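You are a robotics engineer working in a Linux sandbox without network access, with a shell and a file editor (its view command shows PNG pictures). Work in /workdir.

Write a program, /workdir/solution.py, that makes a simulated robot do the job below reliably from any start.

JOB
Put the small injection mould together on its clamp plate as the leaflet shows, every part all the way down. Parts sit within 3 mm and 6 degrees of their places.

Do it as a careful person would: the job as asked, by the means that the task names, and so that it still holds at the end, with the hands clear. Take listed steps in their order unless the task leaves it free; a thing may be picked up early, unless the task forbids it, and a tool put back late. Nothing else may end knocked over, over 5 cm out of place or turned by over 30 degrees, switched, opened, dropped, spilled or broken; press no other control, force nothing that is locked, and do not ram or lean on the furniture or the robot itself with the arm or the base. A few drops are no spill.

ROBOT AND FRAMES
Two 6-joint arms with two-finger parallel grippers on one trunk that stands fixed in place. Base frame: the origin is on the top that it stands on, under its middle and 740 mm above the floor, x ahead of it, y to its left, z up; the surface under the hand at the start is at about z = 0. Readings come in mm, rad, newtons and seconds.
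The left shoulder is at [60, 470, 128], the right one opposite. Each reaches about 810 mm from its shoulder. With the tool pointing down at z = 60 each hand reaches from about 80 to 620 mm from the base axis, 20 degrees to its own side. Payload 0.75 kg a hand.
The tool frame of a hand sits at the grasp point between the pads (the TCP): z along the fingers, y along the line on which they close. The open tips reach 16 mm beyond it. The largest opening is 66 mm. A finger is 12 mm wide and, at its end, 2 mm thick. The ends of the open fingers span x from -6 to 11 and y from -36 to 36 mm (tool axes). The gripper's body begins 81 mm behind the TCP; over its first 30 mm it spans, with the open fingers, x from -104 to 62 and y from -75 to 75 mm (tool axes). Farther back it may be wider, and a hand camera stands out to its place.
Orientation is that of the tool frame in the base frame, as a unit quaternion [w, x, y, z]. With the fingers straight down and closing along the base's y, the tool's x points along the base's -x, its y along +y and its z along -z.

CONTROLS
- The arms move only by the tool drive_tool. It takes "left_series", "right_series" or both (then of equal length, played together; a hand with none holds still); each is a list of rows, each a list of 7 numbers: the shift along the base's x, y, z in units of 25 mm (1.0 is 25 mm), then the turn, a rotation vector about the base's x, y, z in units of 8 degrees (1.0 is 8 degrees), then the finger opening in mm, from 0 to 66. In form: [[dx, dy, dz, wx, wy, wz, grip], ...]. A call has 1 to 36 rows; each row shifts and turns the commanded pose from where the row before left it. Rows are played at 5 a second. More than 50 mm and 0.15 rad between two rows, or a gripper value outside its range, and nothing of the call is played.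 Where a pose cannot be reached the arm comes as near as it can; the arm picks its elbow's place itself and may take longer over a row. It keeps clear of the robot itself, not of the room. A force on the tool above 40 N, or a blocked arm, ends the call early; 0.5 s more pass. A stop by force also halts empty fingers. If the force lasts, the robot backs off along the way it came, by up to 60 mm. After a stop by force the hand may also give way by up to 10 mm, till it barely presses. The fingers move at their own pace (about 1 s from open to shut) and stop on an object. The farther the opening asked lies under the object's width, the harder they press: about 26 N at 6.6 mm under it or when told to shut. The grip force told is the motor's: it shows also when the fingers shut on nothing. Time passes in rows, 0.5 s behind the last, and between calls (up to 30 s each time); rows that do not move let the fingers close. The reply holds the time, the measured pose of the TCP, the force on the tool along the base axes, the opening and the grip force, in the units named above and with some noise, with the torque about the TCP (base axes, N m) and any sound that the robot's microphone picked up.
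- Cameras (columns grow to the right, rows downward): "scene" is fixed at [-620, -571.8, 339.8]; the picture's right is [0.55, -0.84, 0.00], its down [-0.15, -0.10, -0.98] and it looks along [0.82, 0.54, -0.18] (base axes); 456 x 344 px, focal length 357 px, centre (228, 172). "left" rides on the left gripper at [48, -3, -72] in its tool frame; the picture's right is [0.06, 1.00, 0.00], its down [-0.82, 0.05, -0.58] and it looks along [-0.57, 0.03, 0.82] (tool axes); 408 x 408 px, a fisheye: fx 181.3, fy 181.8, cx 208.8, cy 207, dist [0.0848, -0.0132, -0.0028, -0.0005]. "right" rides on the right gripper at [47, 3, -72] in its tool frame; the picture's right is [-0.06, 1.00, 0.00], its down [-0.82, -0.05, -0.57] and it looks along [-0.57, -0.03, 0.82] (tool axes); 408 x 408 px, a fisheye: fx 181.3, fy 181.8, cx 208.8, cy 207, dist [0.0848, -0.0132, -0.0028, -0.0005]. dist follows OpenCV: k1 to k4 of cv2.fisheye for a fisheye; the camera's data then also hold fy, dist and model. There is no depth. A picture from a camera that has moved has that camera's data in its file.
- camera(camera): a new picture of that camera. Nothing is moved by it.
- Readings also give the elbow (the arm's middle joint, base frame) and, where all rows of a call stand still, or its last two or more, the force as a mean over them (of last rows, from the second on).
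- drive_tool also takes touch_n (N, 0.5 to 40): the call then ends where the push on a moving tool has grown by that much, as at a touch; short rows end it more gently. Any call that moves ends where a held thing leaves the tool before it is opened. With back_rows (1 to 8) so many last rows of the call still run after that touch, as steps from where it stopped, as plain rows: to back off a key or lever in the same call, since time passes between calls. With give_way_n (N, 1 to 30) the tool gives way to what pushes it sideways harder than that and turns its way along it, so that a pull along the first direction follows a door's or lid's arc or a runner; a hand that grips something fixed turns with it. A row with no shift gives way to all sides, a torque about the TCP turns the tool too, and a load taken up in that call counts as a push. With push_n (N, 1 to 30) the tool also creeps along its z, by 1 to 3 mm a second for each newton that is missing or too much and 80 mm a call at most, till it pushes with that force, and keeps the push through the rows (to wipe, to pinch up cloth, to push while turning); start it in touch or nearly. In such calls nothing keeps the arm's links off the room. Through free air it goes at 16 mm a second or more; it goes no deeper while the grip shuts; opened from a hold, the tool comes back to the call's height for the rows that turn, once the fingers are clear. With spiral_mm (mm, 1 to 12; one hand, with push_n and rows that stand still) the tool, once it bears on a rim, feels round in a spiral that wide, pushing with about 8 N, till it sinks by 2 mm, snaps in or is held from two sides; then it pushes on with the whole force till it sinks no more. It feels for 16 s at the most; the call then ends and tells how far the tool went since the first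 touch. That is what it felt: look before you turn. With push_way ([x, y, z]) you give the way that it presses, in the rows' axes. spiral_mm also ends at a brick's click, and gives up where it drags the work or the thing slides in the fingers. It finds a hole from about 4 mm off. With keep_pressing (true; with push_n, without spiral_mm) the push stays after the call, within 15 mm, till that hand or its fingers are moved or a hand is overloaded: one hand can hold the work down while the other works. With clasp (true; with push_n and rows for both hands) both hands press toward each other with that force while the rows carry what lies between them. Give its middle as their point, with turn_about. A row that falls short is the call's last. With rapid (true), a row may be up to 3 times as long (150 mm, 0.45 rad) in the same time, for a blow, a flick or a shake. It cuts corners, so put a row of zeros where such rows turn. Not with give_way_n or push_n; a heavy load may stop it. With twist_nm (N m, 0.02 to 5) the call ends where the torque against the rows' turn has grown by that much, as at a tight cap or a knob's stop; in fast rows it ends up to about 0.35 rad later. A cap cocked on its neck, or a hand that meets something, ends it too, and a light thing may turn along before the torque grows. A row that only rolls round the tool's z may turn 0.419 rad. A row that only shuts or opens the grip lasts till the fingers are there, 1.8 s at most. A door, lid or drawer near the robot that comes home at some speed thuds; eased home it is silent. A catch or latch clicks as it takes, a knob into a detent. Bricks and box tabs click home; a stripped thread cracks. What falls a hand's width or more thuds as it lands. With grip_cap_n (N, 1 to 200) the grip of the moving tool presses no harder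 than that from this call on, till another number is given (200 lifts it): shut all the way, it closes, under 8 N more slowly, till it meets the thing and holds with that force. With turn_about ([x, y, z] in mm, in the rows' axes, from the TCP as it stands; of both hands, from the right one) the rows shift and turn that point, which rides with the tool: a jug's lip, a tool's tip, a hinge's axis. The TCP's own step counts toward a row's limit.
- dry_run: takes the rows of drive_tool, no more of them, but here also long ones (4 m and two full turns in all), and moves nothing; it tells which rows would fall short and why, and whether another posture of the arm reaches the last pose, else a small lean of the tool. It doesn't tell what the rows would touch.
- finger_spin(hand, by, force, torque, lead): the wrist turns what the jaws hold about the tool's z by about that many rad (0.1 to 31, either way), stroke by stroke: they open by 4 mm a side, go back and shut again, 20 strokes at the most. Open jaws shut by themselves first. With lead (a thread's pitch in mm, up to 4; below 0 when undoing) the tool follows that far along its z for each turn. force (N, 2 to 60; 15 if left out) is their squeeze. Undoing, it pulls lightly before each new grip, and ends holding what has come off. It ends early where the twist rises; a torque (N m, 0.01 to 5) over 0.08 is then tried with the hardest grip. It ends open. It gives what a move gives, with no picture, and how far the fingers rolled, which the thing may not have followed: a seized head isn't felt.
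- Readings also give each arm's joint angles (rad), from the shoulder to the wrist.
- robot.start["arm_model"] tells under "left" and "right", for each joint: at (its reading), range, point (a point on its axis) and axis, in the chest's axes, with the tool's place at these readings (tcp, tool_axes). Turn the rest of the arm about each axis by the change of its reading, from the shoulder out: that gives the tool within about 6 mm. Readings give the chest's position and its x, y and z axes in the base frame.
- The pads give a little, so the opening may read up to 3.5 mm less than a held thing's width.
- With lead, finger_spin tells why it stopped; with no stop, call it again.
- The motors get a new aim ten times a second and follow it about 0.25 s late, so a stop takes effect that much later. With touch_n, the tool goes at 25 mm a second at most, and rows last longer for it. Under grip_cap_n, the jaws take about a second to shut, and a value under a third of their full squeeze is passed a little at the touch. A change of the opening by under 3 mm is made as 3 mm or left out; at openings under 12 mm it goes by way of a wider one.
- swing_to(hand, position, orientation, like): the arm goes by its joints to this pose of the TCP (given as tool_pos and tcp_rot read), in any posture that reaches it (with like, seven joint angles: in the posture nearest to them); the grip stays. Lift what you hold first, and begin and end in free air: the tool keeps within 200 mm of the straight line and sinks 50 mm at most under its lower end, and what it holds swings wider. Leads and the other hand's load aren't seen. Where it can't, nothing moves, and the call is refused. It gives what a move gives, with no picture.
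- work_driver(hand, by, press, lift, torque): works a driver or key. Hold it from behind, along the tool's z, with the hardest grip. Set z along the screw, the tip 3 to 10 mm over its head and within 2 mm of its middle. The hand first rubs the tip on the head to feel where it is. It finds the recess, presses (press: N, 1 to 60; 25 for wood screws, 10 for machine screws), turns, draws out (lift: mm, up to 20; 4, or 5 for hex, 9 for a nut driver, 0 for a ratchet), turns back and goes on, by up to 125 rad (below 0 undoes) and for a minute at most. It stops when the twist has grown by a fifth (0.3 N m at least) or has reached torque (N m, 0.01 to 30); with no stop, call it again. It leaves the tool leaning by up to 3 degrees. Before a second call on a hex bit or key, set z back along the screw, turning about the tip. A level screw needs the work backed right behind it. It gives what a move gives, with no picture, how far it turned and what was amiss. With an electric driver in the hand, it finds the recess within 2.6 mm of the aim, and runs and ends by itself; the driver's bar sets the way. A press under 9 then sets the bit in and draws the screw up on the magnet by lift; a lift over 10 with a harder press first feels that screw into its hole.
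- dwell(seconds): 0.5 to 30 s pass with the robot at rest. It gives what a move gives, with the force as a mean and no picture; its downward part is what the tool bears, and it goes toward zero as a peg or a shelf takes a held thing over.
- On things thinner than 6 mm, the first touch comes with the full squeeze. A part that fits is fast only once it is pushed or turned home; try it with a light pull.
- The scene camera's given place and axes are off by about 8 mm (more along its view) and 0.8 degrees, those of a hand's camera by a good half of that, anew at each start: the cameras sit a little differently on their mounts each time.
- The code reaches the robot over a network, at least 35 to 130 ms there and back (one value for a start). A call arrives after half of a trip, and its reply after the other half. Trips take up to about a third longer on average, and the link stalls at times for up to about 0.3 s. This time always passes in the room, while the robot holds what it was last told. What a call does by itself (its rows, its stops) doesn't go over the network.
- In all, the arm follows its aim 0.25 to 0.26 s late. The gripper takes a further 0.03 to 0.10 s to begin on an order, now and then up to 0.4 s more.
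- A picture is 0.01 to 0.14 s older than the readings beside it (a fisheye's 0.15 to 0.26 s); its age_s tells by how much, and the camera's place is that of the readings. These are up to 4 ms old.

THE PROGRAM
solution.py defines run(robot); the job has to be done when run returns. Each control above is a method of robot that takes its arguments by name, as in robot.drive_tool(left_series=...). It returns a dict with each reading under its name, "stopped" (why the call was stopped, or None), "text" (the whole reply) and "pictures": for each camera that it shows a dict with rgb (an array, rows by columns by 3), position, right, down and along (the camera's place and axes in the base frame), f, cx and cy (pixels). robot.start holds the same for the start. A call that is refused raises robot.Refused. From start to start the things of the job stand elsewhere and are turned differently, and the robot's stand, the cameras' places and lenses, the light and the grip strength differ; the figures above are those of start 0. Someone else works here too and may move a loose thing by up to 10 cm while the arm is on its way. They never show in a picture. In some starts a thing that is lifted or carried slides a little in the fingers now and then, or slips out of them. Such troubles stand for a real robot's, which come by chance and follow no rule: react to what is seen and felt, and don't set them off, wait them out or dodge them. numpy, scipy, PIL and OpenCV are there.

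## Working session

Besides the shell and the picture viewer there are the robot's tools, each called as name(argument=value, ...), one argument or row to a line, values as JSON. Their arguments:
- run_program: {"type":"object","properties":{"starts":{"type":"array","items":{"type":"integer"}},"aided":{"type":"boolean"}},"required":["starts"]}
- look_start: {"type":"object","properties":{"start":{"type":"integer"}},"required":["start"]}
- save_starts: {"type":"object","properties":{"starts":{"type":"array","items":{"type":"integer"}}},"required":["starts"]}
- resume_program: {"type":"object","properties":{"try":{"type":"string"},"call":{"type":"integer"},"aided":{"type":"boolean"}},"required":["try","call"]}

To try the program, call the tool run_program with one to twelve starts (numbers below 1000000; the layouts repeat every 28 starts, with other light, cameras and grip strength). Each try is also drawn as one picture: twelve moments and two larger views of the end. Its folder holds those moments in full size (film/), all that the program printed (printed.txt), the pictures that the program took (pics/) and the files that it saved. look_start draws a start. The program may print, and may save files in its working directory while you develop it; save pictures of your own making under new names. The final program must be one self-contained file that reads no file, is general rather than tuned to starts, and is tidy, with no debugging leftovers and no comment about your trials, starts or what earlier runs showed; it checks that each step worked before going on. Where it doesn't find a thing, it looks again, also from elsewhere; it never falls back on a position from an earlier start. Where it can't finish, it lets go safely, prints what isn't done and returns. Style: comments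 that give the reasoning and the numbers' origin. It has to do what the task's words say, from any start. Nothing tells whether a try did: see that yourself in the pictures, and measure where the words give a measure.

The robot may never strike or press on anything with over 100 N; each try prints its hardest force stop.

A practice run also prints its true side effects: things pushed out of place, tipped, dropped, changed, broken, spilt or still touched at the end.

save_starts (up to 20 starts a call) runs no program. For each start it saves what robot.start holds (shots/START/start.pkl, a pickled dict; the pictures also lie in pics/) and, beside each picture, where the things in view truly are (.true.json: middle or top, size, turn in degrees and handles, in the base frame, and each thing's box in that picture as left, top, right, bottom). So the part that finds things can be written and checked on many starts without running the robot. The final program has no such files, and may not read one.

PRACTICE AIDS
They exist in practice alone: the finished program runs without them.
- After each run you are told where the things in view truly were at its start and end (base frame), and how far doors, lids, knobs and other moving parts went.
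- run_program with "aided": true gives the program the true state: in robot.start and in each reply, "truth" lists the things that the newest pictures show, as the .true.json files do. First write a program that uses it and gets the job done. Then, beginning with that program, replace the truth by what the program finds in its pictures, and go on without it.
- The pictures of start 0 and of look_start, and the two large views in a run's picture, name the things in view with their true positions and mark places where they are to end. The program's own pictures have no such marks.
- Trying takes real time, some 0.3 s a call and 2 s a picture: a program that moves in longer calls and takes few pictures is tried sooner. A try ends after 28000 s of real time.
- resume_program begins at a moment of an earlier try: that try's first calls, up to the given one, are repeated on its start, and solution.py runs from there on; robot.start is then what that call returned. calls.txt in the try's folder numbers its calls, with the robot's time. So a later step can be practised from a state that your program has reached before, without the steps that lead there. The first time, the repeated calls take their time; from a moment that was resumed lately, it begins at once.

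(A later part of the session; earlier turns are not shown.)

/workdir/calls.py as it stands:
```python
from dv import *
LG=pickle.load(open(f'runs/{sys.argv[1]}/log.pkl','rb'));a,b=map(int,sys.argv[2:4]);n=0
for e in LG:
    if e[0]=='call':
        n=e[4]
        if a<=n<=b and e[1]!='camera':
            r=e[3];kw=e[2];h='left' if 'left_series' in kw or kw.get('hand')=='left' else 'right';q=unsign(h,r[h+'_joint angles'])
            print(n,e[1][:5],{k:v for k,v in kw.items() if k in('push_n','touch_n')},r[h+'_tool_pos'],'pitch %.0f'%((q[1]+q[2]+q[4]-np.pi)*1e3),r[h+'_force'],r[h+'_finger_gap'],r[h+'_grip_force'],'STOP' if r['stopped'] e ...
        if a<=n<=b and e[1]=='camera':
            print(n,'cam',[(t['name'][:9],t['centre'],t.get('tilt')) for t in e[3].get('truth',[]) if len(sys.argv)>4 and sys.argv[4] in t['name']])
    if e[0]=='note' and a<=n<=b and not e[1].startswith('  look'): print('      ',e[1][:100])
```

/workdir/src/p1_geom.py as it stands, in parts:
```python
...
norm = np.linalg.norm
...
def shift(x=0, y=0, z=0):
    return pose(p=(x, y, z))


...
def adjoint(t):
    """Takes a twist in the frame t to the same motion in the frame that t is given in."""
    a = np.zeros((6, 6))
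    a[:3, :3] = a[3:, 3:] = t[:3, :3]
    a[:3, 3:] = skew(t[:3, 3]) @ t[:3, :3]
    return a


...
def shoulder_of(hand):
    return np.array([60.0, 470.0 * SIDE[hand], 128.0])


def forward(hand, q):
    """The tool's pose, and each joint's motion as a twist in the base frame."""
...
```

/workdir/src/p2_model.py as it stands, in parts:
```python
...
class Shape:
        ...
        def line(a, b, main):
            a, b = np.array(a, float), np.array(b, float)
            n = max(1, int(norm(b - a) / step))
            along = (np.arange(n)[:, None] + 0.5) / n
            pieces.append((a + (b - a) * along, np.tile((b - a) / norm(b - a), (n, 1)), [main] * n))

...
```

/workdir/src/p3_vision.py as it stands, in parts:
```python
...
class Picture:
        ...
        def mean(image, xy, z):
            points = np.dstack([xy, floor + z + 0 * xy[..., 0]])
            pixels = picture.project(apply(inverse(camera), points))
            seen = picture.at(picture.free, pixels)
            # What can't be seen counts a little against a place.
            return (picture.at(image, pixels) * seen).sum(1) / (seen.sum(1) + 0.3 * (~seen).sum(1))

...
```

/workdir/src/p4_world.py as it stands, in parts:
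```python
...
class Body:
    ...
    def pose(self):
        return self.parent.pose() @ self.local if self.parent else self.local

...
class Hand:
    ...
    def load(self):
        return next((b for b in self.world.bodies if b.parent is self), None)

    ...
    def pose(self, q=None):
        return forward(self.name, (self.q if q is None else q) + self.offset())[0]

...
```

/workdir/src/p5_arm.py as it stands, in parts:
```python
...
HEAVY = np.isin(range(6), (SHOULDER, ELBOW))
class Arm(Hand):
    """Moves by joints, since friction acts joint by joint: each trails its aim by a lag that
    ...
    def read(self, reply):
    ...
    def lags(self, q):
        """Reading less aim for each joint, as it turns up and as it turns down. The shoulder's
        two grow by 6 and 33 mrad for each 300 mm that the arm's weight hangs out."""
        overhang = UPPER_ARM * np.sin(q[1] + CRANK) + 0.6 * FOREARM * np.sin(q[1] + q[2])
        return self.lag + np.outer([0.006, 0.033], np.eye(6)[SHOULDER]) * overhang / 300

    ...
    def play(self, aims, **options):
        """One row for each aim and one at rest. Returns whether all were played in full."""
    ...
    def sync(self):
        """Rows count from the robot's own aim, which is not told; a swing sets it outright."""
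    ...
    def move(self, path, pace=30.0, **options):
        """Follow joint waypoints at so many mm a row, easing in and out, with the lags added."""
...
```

```bash
cd /workdir && cat > t10.py <<'E'
from dv import *
for run in sorted(glob.glob('runs/01[345]*')):
    LG=pickle.load(open(run+'/log.pkl','rb'));prev=None
    for i,e in enumerate(LG):
        if e[0]!='call': continue
        r=e[3];kw=e[2]
        if 'touch_n' in kw:
            h='left' if 'left_series' in kw else 'right'
            nt=[x[1] for x in LG[i+1:i+6] if x[0]=='note'][:1]
            if nt and nt[0].startswith('engaged'):
                f0=np.array(prev[h+'_force']);f1=np.array(r[h+'_force']);p=np.array(r[h+'_tool_pos']);rad=(p-shoulder_of(h))*(1,1,0);R=norm(rad);rad/=R
                if r['stopped'] or R>540: print(run[5:],e[4],h[0],'R%.0f'%R,'dz %.1f'%(p[2]-prev[h+'_tool_pos'][2]),'rad %.0f>%.0f'%(f0@rad,f1@rad),'z %.0f>%.0f'%(f0[2],f1[2]),len(kw[h+'_series']),nt[0],r['stopped'] or '')
        prev=r
E
python3 t10.py | cut -c1-200; python3 - <<'E'
import pickle
LG=pickle.load(open('/workdir/runs/015_start3/log.pkl','rb'))
for e in LG:
    if e[0]=='call' and e[4] in (201,209,217): print(e[3]['text'][:900]);print([[round(x,3) for x in r] for r in e[2]['left_series']])
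E
```

```text
013_start2 132 r R542 dz -1.1 rad 6>-0 z -4>-3 5 engaged True -2.23 [-0.8 -0.4 -2.9] 
014_start2 119 r R544 dz -9.9 rad -2>-3 z -7>-3 6 engaged True -5.12 [-0.4 -3.  -3.3] 
time_s: 363.3
left_tool_pos: [145.1, -72.7, 143.8]
left_tcp_rot: [0.074, 0.651, 0.755, -0.038]
left_force: [-1.2, 8.3, -5.9]
left_ft_torque: [-0.17, -0.02, -0.02]
left_finger_gap: 56.0
left_grip_force: 27.3
left_joint angles: [1.429, 0.595, 0.0, 0.984, -0.04, 1.401, 0.009]
left_elbow: [91.1, 254.9, 343.0]
right_tool_pos: [246.0, -493.4, 286.6]
right_tcp_rot: [-0.025, -0.253, 0.967, -0.036]
right_force: [2.0, 0.7, 3.0]
right_ft_torque: [-0.04, 0.16, 0.0]
right_finger_gap: 65.9
right_grip_force: 0.0
right_joint angles: [-0.035, -0.529, 0.0, 1.869, -0.087, 1.827, -0.569]
right_elbow: [-39.9, -467.1, 416.9]
left joints allow a turn about the tool's z of: [2.967, -2.967]
chest position: [-0.1, 0.1, 128.0]
chest axes: [[1.0, 0.0, 0.0], [0.0, 1.0, 0.0], [0.0, 0.0, 1.0]]
stopped in row 1 (left hand): the force on the tool changed by as much as was asked; the commanded pose now lies on the row's 
[[0.01, -0.068, -1.008, 0.324, 0.046, -0.0, 0.0], [0.0, -0.004, -0.082, 0.026, 0.004, -0.0, 0.0], [0.001, -0.005, -0.137, 0.044, 0.006, -0.0, 0.0], [0.0, -0.003, -0.082, 0.026, 0.004, -0.0, 0.0], [0.0, -0.001, -0.027, 0.009, 0.001, -0.0, 0.0], [0.0, 0.0, 0.0, 0.0, 0.0, 0.0, 0.0]]
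time_s: 373.8
left_tool_pos: [146.4, -74.4, 144.3]
left_tcp_rot: [0.076, 0.646, 0.758, -0.04]
left_force: [-0.6, 4.5, -4.7]
left_ft_torque: [-0.22, -0.03, 0.0]
left_finger_gap: 56.0
left_grip_force: 27.1
left_joint angles: [1.428, 0.597, 0.0, 0.979, -0.04, 1.4, 0.017]
left_elbow: [90.8, 253.9, 343.0]
right_tool_pos: [246.0, -493.4, 286.6]
right_tcp_rot: [-0.025, -0.253, 0.967, -0.036]
right_force: [1.4, 0.2, 1.0]
right_ft_torque: [0.02, 0.14, -0.02]
right_finger_gap: 65.9
right_grip_force: 0.0
right_joint angles: [-0.035, -0.529, 0.0, 1.869, -0.087, 1.827, -0.569]
right_elbow: [-39.9, -467.1, 416.9]
left joints allow a turn about the tool's z of: [2.967, -2.967]
chest position: [-0.1, 0.1, 128.0]
chest axes: [[1.0, 0.0, 0.0], [0.0, 1.0, 0.0], [0.0, 0.0, 1.0]]
stopped in row 3 (left hand): the force on the tool changed by as much as was asked; the commanded pose now lies on the row's line
[[0.026, -0.183, -1.098, 0.321, 0.046, -0.0, 0.0], [0.001, -0.004, -0.087, 0.028, 0.004, -0.0, 0.0], [0.001, -0.006, -0.145, 0.046, 0.007, -0.0, 0.0], [0.001, -0.006, -0.145, 0.046, 0.007, -0.0, 0.0], [0.0, -0.003, -0.087, 0.028, 0.004, -0.0, 0.0], [0.0, -0.001, -0.029, 0.009, 0.001, -0.0, 0.0], [0.0, 0.0, 0.0, 0.0, 0.0, 0.0, 0.0]]
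time_s: 384.6
left_tool_pos: [145.9, -72.9, 142.8]
left_tcp_rot: [0.072, 0.649, 0.756, -0.037]
left_force: [-1.4, 10.5, -7.1]
left_ft_torque: [-0.21, -0.04, -0.02]
left_finger_gap: 56.0
left_grip_force: 27.1
left_joint angles: [1.428, 0.6, 0.0, 0.977, -0.04, 1.408, 0.012]
left_elbow: [90.8, 254.0, 342.0]
right_tool_pos: [246.0, -493.4, 286.6]
right_tcp_rot: [-0.025, -0.253, 0.967, -0.036]
right_force: [0.9, -0.1, 1.7]
right_ft_torque: [0.02, 0.12, -0.03]
right_finger_gap: 65.9
right_grip_force: 0.1
right_joint angles: [-0.035, -0.529, 0.0, 1.869, -0.087, 1.827, -0.569]
right_elbow: [-39.9, -467.1, 416.9]
left joints allow a turn about the tool's z of: [2.967, -2.967]
chest position: [-0.1, 0.1, 128.0]
chest axes: [[1.0, 0.0, 0.0], [0.0, 1.0, 0.0], [0.0, 0.0, 1.0]]
stopped in row 4 (left hand): the force on the tool changed by as much as was asked; the commanded pose now lies on the row's
[[0.02, -0.14, -1.09, 0.333, 0.047, -0.0, 0.0], [0.001, -0.005, -0.093, 0.03, 0.004, -0.0, 0.0], [0.001, -0.007, -0.156, 0.05, 0.007, -0.0, 0.0], [0.001, -0.006, -0.156, 0.05, 0.007, -0.0, 0.0], [0.0, -0.003, -0.093, 0.03, 0.004, -0.0, 0.0], [0.0, -0.001, -0.031, 0.01, 0.001, -0.0, 0.0], [0.0, 0.0, 0.0, 0.0, 0.0, 0.0, 0.0]]Traceback (most recent call last):
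  File "/workdir/t10.py", line 11, in <module>
    f0=np.array(prev[h+'_force']);f1=np.array(r[h+'_force']);p=np.array(r[h+'_tool_pos']);rad=(p-shoulder_of(h))*(1,1,0);R=norm(rad);rad/=R
                ~~~~^^^^^^^^^^^^
KeyError: 'left_force'
```

```bash
cd /workdir && sed -i 's/^        prev=r/        if e[1]!="camera": prev=r/' t10.py && python3 t10.py | cut -c1-130; python3 - <<'E'
import pickle
LG=pickle.load(open('/workdir/runs/015_start3/log.pkl','rb'))
for e in LG:
    if e[0]=='call' and e[4] in (201,): print(e[3]['text'][700:])
E
```

```text
013_start2 132 r R542 dz -1.1 rad 6>-0 z -4>-3 5 engaged True -2.23 [-0.8 -0.4 -2.9] 
014_start2 119 r R544 dz -9.9 rad -2>-3 z -7>-3 6 engaged True -5.12 [-0.4 -3.  -3.3] 
015_start12 113 l R541 dz -11.9 rad -0>-5 z 0>-1 6 engaged True -6.82 
015_start3 201 l R549 dz -0.9 rad 0>-8 z -7>-6 6 engaged False 1.86 stopped in row 1 (left hand): the force on the tool changed by
015_start3 209 l R551 dz -4.4 rad 13>-5 z -2>-5 7 engaged False 2.11 stopped in row 3 (left hand): the force on the tool changed b
015_start3 217 l R550 dz -7.2 rad 13>-11 z -3>-7 7 engaged False 1.17 stopped in row 4 (left hand): the force on the tool changed 
015_start3 244 l R549 dz -12.0 rad 1>-8 z -7>-6 6 engaged True -7.51 
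1, 128.0]
chest axes: [[1.0, 0.0, 0.0], [0.0, 1.0, 0.0], [0.0, 0.0, 1.0]]
stopped in row 1 (left hand): the force on the tool changed by as much as was asked; the commanded pose now lies on the row's line, as far along as the tool got
```

```bash
cd /workdir && python3 calls.py 015_start3 232 250 spacer | cut -c1-200; python3 ov.py 015_start3 208 216 242 -b 110,40,310,240 -s 2.5; python3 - <<'E'
import pickle
LG=pickle.load(open('/workdir/runs/015_start3/log.pkl','rb'))
for e in LG:
    if e[0]=='call' and e[4] in (208,242): print([t for t in e[3]['truth'] if 'clamp' in t['name'] or 'spacer' in t['name']])
E
```

```text
232 drive {} [121.1, 168.8, 64.8] pitch -175 [0.7, -0.6, 0.9] 65.9 0.1 
233 drive {} [120.1, 169.2, 46.9] pitch -176 [-0.9, -0.3, 3.7] 65.9 0.0 
234 drive {'touch_n': 10} [119.8, 171.1, 39.6] pitch -154 [0.1, 2.3, 1.1] 65.9 0.1 
       pick off [-0.31  0.52  0.33  0.12  0.31 -0.21]
235 drive {} [120.8, 171.3, 39.1] pitch -154 [-1.2, 6.2, 8.9] 56.0 26.5 
236 drive {} [121.8, 170.6, 171.6] pitch -140 [-1.5, -0.9, -7.3] 56.0 26.6 
237 cam [('spacer bl', [123.0, 177.0, 155.0], 1), ('spacer bl', [122.0, 55.0, 38.0], 0)]
           held [ 7.75 -0.01 42.19] [0.11 0.1  0.11] gap 56.00
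238 drive {} [141.1, -71.6, 160.8] pitch -141 [-0.6, 11.1, -7.0] 56.0 26.8 
239 cam [('spacer bl', [143.0, -65.0, 147.0], 1), ('spacer bl', [122.0, 55.0, 38.0], 0)]
           held [ 7.78 -0.02 42.17] [0.1  0.08 0.11] gap 56.00
240 drive {} [148.3, -70.7, 161.1] pitch -143 [0.0, 0.3, -1.3] 56.0 26.8 
241 drive {} [144.8, -70.8, 147.5] pitch -165 [1.8, -12.7, -2.4] 56.0 26.6 
242 cam [('spacer bl', [148.0, -65.0, 133.0], 1), ('spacer bl', [122.0, 55.0, 38.0], 0)]
           held [ 7.78 -0.   42.17] [0.07 0.1  0.1 ] gap 56.00
243 drive {} [144.7, -71.1, 147.1] pitch -166 [0.0, -0.6, -6.8] 56.0 27.1 
       miss 0.50 height 4.28
244 drive {'touch_n': 10} [145.4, -72.2, 135.1] pitch -148 [-1.2, 7.5, -5.6] 56.0 27.0 
       engaged True -7.51
245 drive {'touch_n': 10} [145.6, -71.3, 52.2] pitch -161 [-0.2, 4.4, -6.7] 56.0 27.2 STOP
246 swing {} [145.6, -71.8, 52.4] pitch -161 [0.4, 0.2, -3.8] 56.0 27.6 
       lowered True 0.73
247 drive {'push_n': 24} [146.8, -75.6, 47.7] pitch -215 [0.8, 6.0, 19.6] 56.0 27.3 
248 swing {} [146.4, -75.7, 47.6] pitch -215 [-0.9, 0.4, 0.8] 56.0 27.1 
       pressed -4.34
249 cam [('spacer bl', [148.0, -68.0, 38.0], 0), ('spacer bl', [122.0, 54.0, 38.0], 0)]
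           held [ 7.79  0.01 42.  ] [0.06 0.06 0.1 ] gap 56.00
       pressed -4.57
250 drive {} [146.4, -75.7, 47.7] pitch -215 [0.8, -1.6, -1.8] 65.9 0.0 
[{'name': 'mould clamp plate', 'centre': [135.0, -6.0, 54.0], 'size': [190.0, 84.0, 107.0], 'yaw': -78.0, 'tilt': 0, 'foot_top_z': [0.0, 107.0]}, {'name': 'spacer block', 'centre': [148.0, -66.0, 135.0], 'size': [24.0, 56.0, 44.0], 'yaw': -78.0, 'tilt': 1, 'foot_top_z': [112.0, 157.0]}, {'name': 'spacer block', 'centre': [122.0, 55.0, 38.0], 'size': [24.0, 56.0, 44.0], 'yaw': -77.0, 'tilt': 0, 'foot_top_z': [16.0, 60.0]}]
[{'name': 'mould clamp plate', 'centre': [135.0, -6.0, 54.0], 'size': [190.0, 84.0, 107.0], 'yaw': -78.0, 'tilt': 0, 'foot_top_z': [0.0, 107.0]}, {'name': 'spacer block', 'centre': [148.0, -65.0, 133.0], 'size': [24.0, 56.0, 44.0], 'yaw': -79.0, 'tilt': 1, 'foot_top_z': [111.0, 155.0]}, {'name': 'spacer block', 'centre': [122.0, 55.0, 38.0], 'size': [24.0, 56.0, 44.0], 'yaw': -77.0, 'tilt': 0, 'foot_top_z': [16.0, 60.0]}]
```

View /workdir/v/a.png

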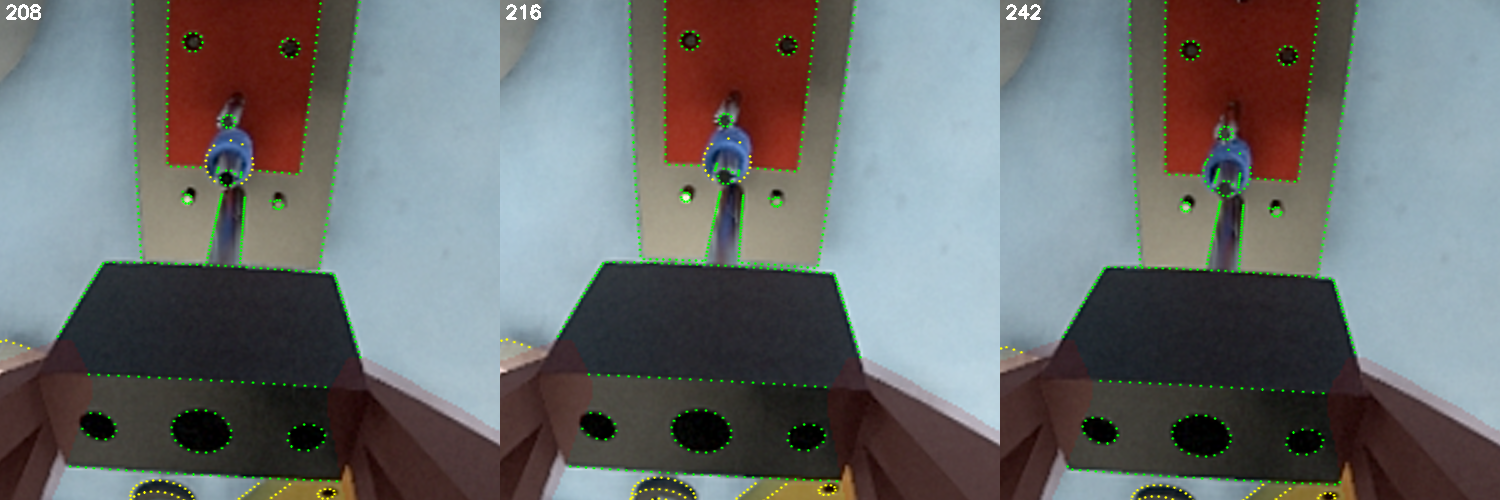

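```bash
cd /workdir && cat > solution.py <<'E'
def run(robot):
    def show(t,r):
        print(t,r.get('left_tool_pos'),r.get('left_force'),r['stopped'])
    def tr():
        r=robot.camera(camera='left');print([(t['centre'],t['foot_top_z'],t['tilt']) for t in r['truth'] if 'spacer' in t['name'] or 'clamp' in t['name']])
    tr()
    for k in range(3):
        show('down',robot.drive_tool(left_series=[[0,0,-.08,0,0,0,0]]*5+[[0]*7]*2,touch_n=10));tr()
E
head -c 600 runs/015_start3/calls.txt; sed -n '207,211p' runs/015_start3/calls.txt | cut -c1-200
```

```text
1 1.5 s swing_to
2 5.1 s drive_tool
3 5.8 s swing_to
4 9.2 s drive_tool
5 13.2 s drive_tool
6 13.2 s camera
7 17.3 s drive_tool
8 17.4 s camera
9 21.2 s drive_tool
10 25.2 s drive_tool
11 25.2 s camera
12 28.7 s drive_tool
13 28.8 s camera
14 32.4 s drive_tool
15 36.0 s drive_tool
16 36.1 s camera
17 38.6 s drive_tool
18 38.6 s camera
19 40.9 s drive_tool
20 42.7 s drive_tool
21 45.2 s drive_tool
22 47.0 s drive_tool
23 48.3 s drive_tool
24 51.7 s drive_tool
25 51.8 s camera
26 57.2 s drive_tool
27 57.3 s camera
28 60.8 s drive_tool
29 62.4 s drive_tool
30 64.9 s drive_tool
31 65.0 s camera
32207 371.0 s drive_tool
208 371.1 s camera
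209 373.8 s drive_tool
210 374.6 s swing_to
211 376.4 s drive_tool
```

resume_program(
  try="015_start3",
  call=210,
  aided=true,
)

```text
start 3: the program ran to its end; ended at 381 s after 7 calls; force stops 0; side effects: md riser0 is still touched; picture: runs/016_start3/film.png
truly, at the start (base frame, mm): mould clamp plate middle [135.0, -5.0, 54.0], turned -78.0 degrees; spacer block middle [3.0, 128.0, 22.0], turned -98.0 degrees; spacer block middle [39.0, 251.0, 22.0], turned -56.0 degrees; ejector pin plate middle [148.0, 224.0, 39.0], turned -115.0 degrees; return spring middle [48.0, -207.0, 31.0], turned -99.0 degrees; return spring middle [42.0, -245.0, 31.0], turned -99.0 degrees; core plate middle [265.0, 140.0, 10.0], turned -108.0 degrees; core insert middle [157.0, -140.0, 12.0], turned -68.0 degrees; core insert middle [104.0, -147.0, 12.0], turned -60.0 degrees; cavity plate middle [261.0, -240.0, 11.0], turned -111.0 degrees; sprue bush middle [36.0, -286.0, 30.0], turned -99.0 degrees; locating ring middle [152.0, -314.0, 6.0], turned -87.0 degrees; mould leaflet middle [456.0, 64.0, 133.0], turned -85.0 degrees; parts block middle [42.0, -249.0, 13.0], turned -99.0 degrees
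truly, at the end (base frame, mm): mould clamp plate middle [135.0, -6.0, 54.0], turned -78.0 degrees; spacer block middle [148.0, -67.0, 104.0], turned -78.0 degrees; spacer block middle [122.0, 55.0, 38.0], turned -77.0 degrees; ejector pin plate middle [135.0, -6.0, 55.0], turned -79.0 degrees; return spring middle [128.0, 32.0, 45.0], turned -97.0 degrees; return spring middle [142.0, -44.0, 45.0], turned -96.0 degrees; core plate middle [265.0, 140.0, 10.0], turned -108.0 degrees; core insert middle [157.0, -140.0, 12.0], turned -68.0 degrees; core insert middle [104.0, -147.0, 12.0], turned -60.0 degrees; cavity plate middle [261.0, -240.0, 11.0], turned -111.0 degrees; sprue bush middle [36.0, -286.0, 30.0], turned -99.0 degrees; locating ring middle [152.0, -314.0, 6.0], turned -87.0 degrees; parts block middle [42.0, -249.0, 13.0], turned -99.0 degrees; mould leaflet middle [456.0, 64.0, 133.0], turned -85.0 degrees
[([135.0, -6.0, 54.0], [0.0, 107.0], 0), ([148.0, -67.0, 130.0], [108.0, 153.0], 1), ([122.0, 55.0, 38.0], [16.0, 60.0], 0)]
down [145.8, -74.2, 137.5] [1.2, -4.8, -0.7] None
[([135.0, -6.0, 54.0], [0.0, 107.0], 0), ([148.0, -67.0, 123.0], [101.0, 145.0], 0), ([122.0, 55.0, 38.0], [16.0, 60.0], 0)]
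down [146.0, -74.2, 126.4] [-0.1, -6.3, -2.1] None
[([135.0, -6.0, 54.0], [0.0, 107.0], 0), ([148.0, -67.0, 112.0], [90.0, 134.0], 0), ([122.0, 55.0, 38.0], [16.0, 60.0], 0)]
down [145.9, -74.0, 117.6] [0.6, -5.8, -1.9] None
[([135.0, -6.0, 54.0], [0.0, 107.0], 0), ([148.0, -67.0, 104.0], [82.0, 126.0], 0), ([122.0, 55.0, 38.0], [16.0, 60.0], 0)]
```

```bash
cd /workdir && cat src/p[0-5]*.py > solution.py && cat >> solution.py <<'E'
def run(robot):
    np.set_printoptions(precision=1,suppress=True,linewidth=200)
    a=Arm.__new__(Arm);a.robot=robot;a.name='left';a.errors=np.zeros(12);a.read(robot.start);a.grip=0.;a.aim=a.q.copy();a.synced=False
    a.lag=np.array([[-3, 0, -3, -3, -3, -3], [3, 12, 13, 3, 5, 3]]) / 1000
    a.sync()
    def show(t):
        print(t,a.pose()[:3,3],'pitch %.0f'%((a.q[1]+a.q[2]+a.q[4]-np.pi)*1e3),'q-aim',(a.q-a.aim)*1e3,a.force)
    a.move(a.line(shift(z=-80)@a.pose()),6);show('near')
    a.move(a.line(shift(z=-25)@a.pose()),4,touch_n=10);show('touch')
    q0=a.q.copy();tool,tw=forward('left',q0);rates=(adjoint(shift(*-(tool@shift(z=40))[:3,3]))@tw)[2];print(rates,a.lags(q0)*1e3)
    for F in (0,5,10,15,20,25,30,35):
        aim=q0-rates*F/np.array([1e9,265e3,227e3,1e9,1e9,1e9])-np.where(HEAVY,a.lags(q0)[0],a.lags(q0).mean(0))
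        ok=a.play(list(np.linspace(a.aim,aim,4)[1:])+[aim]*2);show(F)
        if not ok: break
    print([(t['centre'],t['foot_top_z'],t['tilt']) for t in robot.camera(camera='left')['truth'] if 'spacer' in t['name'] or 'clamp' in t['name']])
E
```

```text
(no output)
```

resume_program(
  try="015_start3",
  call=210,
  aided=true,
)

```text
start 3: the program ran to its end; ended at 396 s after 13 calls; force stops 0; side effects: md riser0 is still touched; picture: runs/017_start3/film.png
truly, at the start (base frame, mm): mould clamp plate middle [135.0, -5.0, 54.0], turned -78.0 degrees; spacer block middle [3.0, 128.0, 22.0], turned -98.0 degrees; spacer block middle [39.0, 251.0, 22.0], turned -56.0 degrees; ejector pin plate middle [148.0, 224.0, 39.0], turned -115.0 degrees; return spring middle [48.0, -207.0, 31.0], turned -99.0 degrees; return spring middle [42.0, -245.0, 31.0], turned -99.0 degrees; core plate middle [265.0, 140.0, 10.0], turned -108.0 degrees; core insert middle [157.0, -140.0, 12.0], turned -68.0 degrees; core insert middle [104.0, -147.0, 12.0], turned -60.0 degrees; cavity plate middle [261.0, -240.0, 11.0], turned -111.0 degrees; sprue bush middle [36.0, -286.0, 30.0], turned -99.0 degrees; locating ring middle [152.0, -314.0, 6.0], turned -87.0 degrees; mould leaflet middle [456.0, 64.0, 133.0], turned -85.0 degrees; parts block middle [42.0, -249.0, 13.0], turned -99.0 degrees
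truly, at the end (base frame, mm): mould clamp plate middle [135.0, -5.0, 54.0], turned -78.0 degrees; spacer block middle [148.0, -66.0, 38.0], turned -78.0 degrees; spacer block middle [122.0, 55.0, 38.0], turned -77.0 degrees; ejector pin plate middle [135.0, -5.0, 55.0], turned -79.0 degrees; return spring middle [142.0, -43.0, 45.0], turned -96.0 degrees; core plate middle [265.0, 140.0, 10.0], turned -108.0 degrees; core insert middle [157.0, -140.0, 12.0], turned -68.0 degrees; core insert middle [104.0, -147.0, 12.0], turned -60.0 degrees; cavity plate middle [261.0, -240.0, 11.0], turned -111.0 degrees; sprue bush middle [36.0, -286.0, 30.0], turned -99.0 degrees; locating ring middle [152.0, -314.0, 6.0], turned -87.0 degrees; parts block middle [42.0, -249.0, 13.0], turned -99.0 degrees; mould leaflet middle [456.0, 64.0, 133.0], turned -85.0 degrees
near [146.3 -72.4  60.2] pitch -156 q-aim [ 0.8 11.8  2.2 -0.7  4.8  6.3] [-0.1 -2.6 -1.1]
touch [146.1 -72.3  52.4] pitch -156 q-aim [-0.1 33.4  7.  -0.   1.   1.2] [ 0.3 -2.9 -4.7]
[   0.  -555.3 -326.1    9.2  -37.1   -0. ] [[-3.   9.9 -0.4 -3.  -3.1 -2.2]
 [ 3.  57.2 14.3  3.   4.9  4.6]]
0 [146.3 -72.2  51.8] pitch -155 q-aim [ 0.3 10.7  0.2  0.1  0.1  1.2] [-0.2 -0.6  2.2]
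5 [146.4 -72.1  51.8] pitch -156 q-aim [ 0.5 -0.3 -6.1  0.2 -0.6  1.2] [0.4 1.6 8.1]
10 [146.5 -72.2  51.8] pitch -157 q-aim [  0.6 -11.  -12.6   0.2  -2.    1.2] [ 0.4 -2.7 15.4]
15 [146.5 -72.2  51.7] pitch -162 q-aim [  0.7 -25.1 -12.6   0.2 -10.6   1.2] [-1.2 -1.3 16.8]
20 [146.6 -72.2  51.6] pitch -165 q-aim [  1.2 -37.5 -15.5  -0.3 -16.2   1.2] [  1.6 -12.   25. ]
25 [146.7 -72.2  51.5] pitch -165 q-aim [  1.4 -47.8 -22.7  -0.2 -16.2   1.2] [ 1.3 -6.2 22.7]
30 [146.1 -68.7  43.1] pitch -147 q-aim [  1.8 -49.9 -17.7  -2.1 -19.2   1.2] [ 2.3 -4.4 21.6]
35 [145.7 -66.6  37.4] pitch -134 q-aim [  1.6 -52.7 -20.1  -2.1 -18.8   1.2] [ 1.6 -6.3 22.4]
[([135.0, -5.0, 54.0], [0.0, 107.0], 0), ([148.0, -66.0, 38.0], [16.0, 60.0], 0), ([122.0, 55.0, 38.0], [16.0, 60.0], 0)]
```

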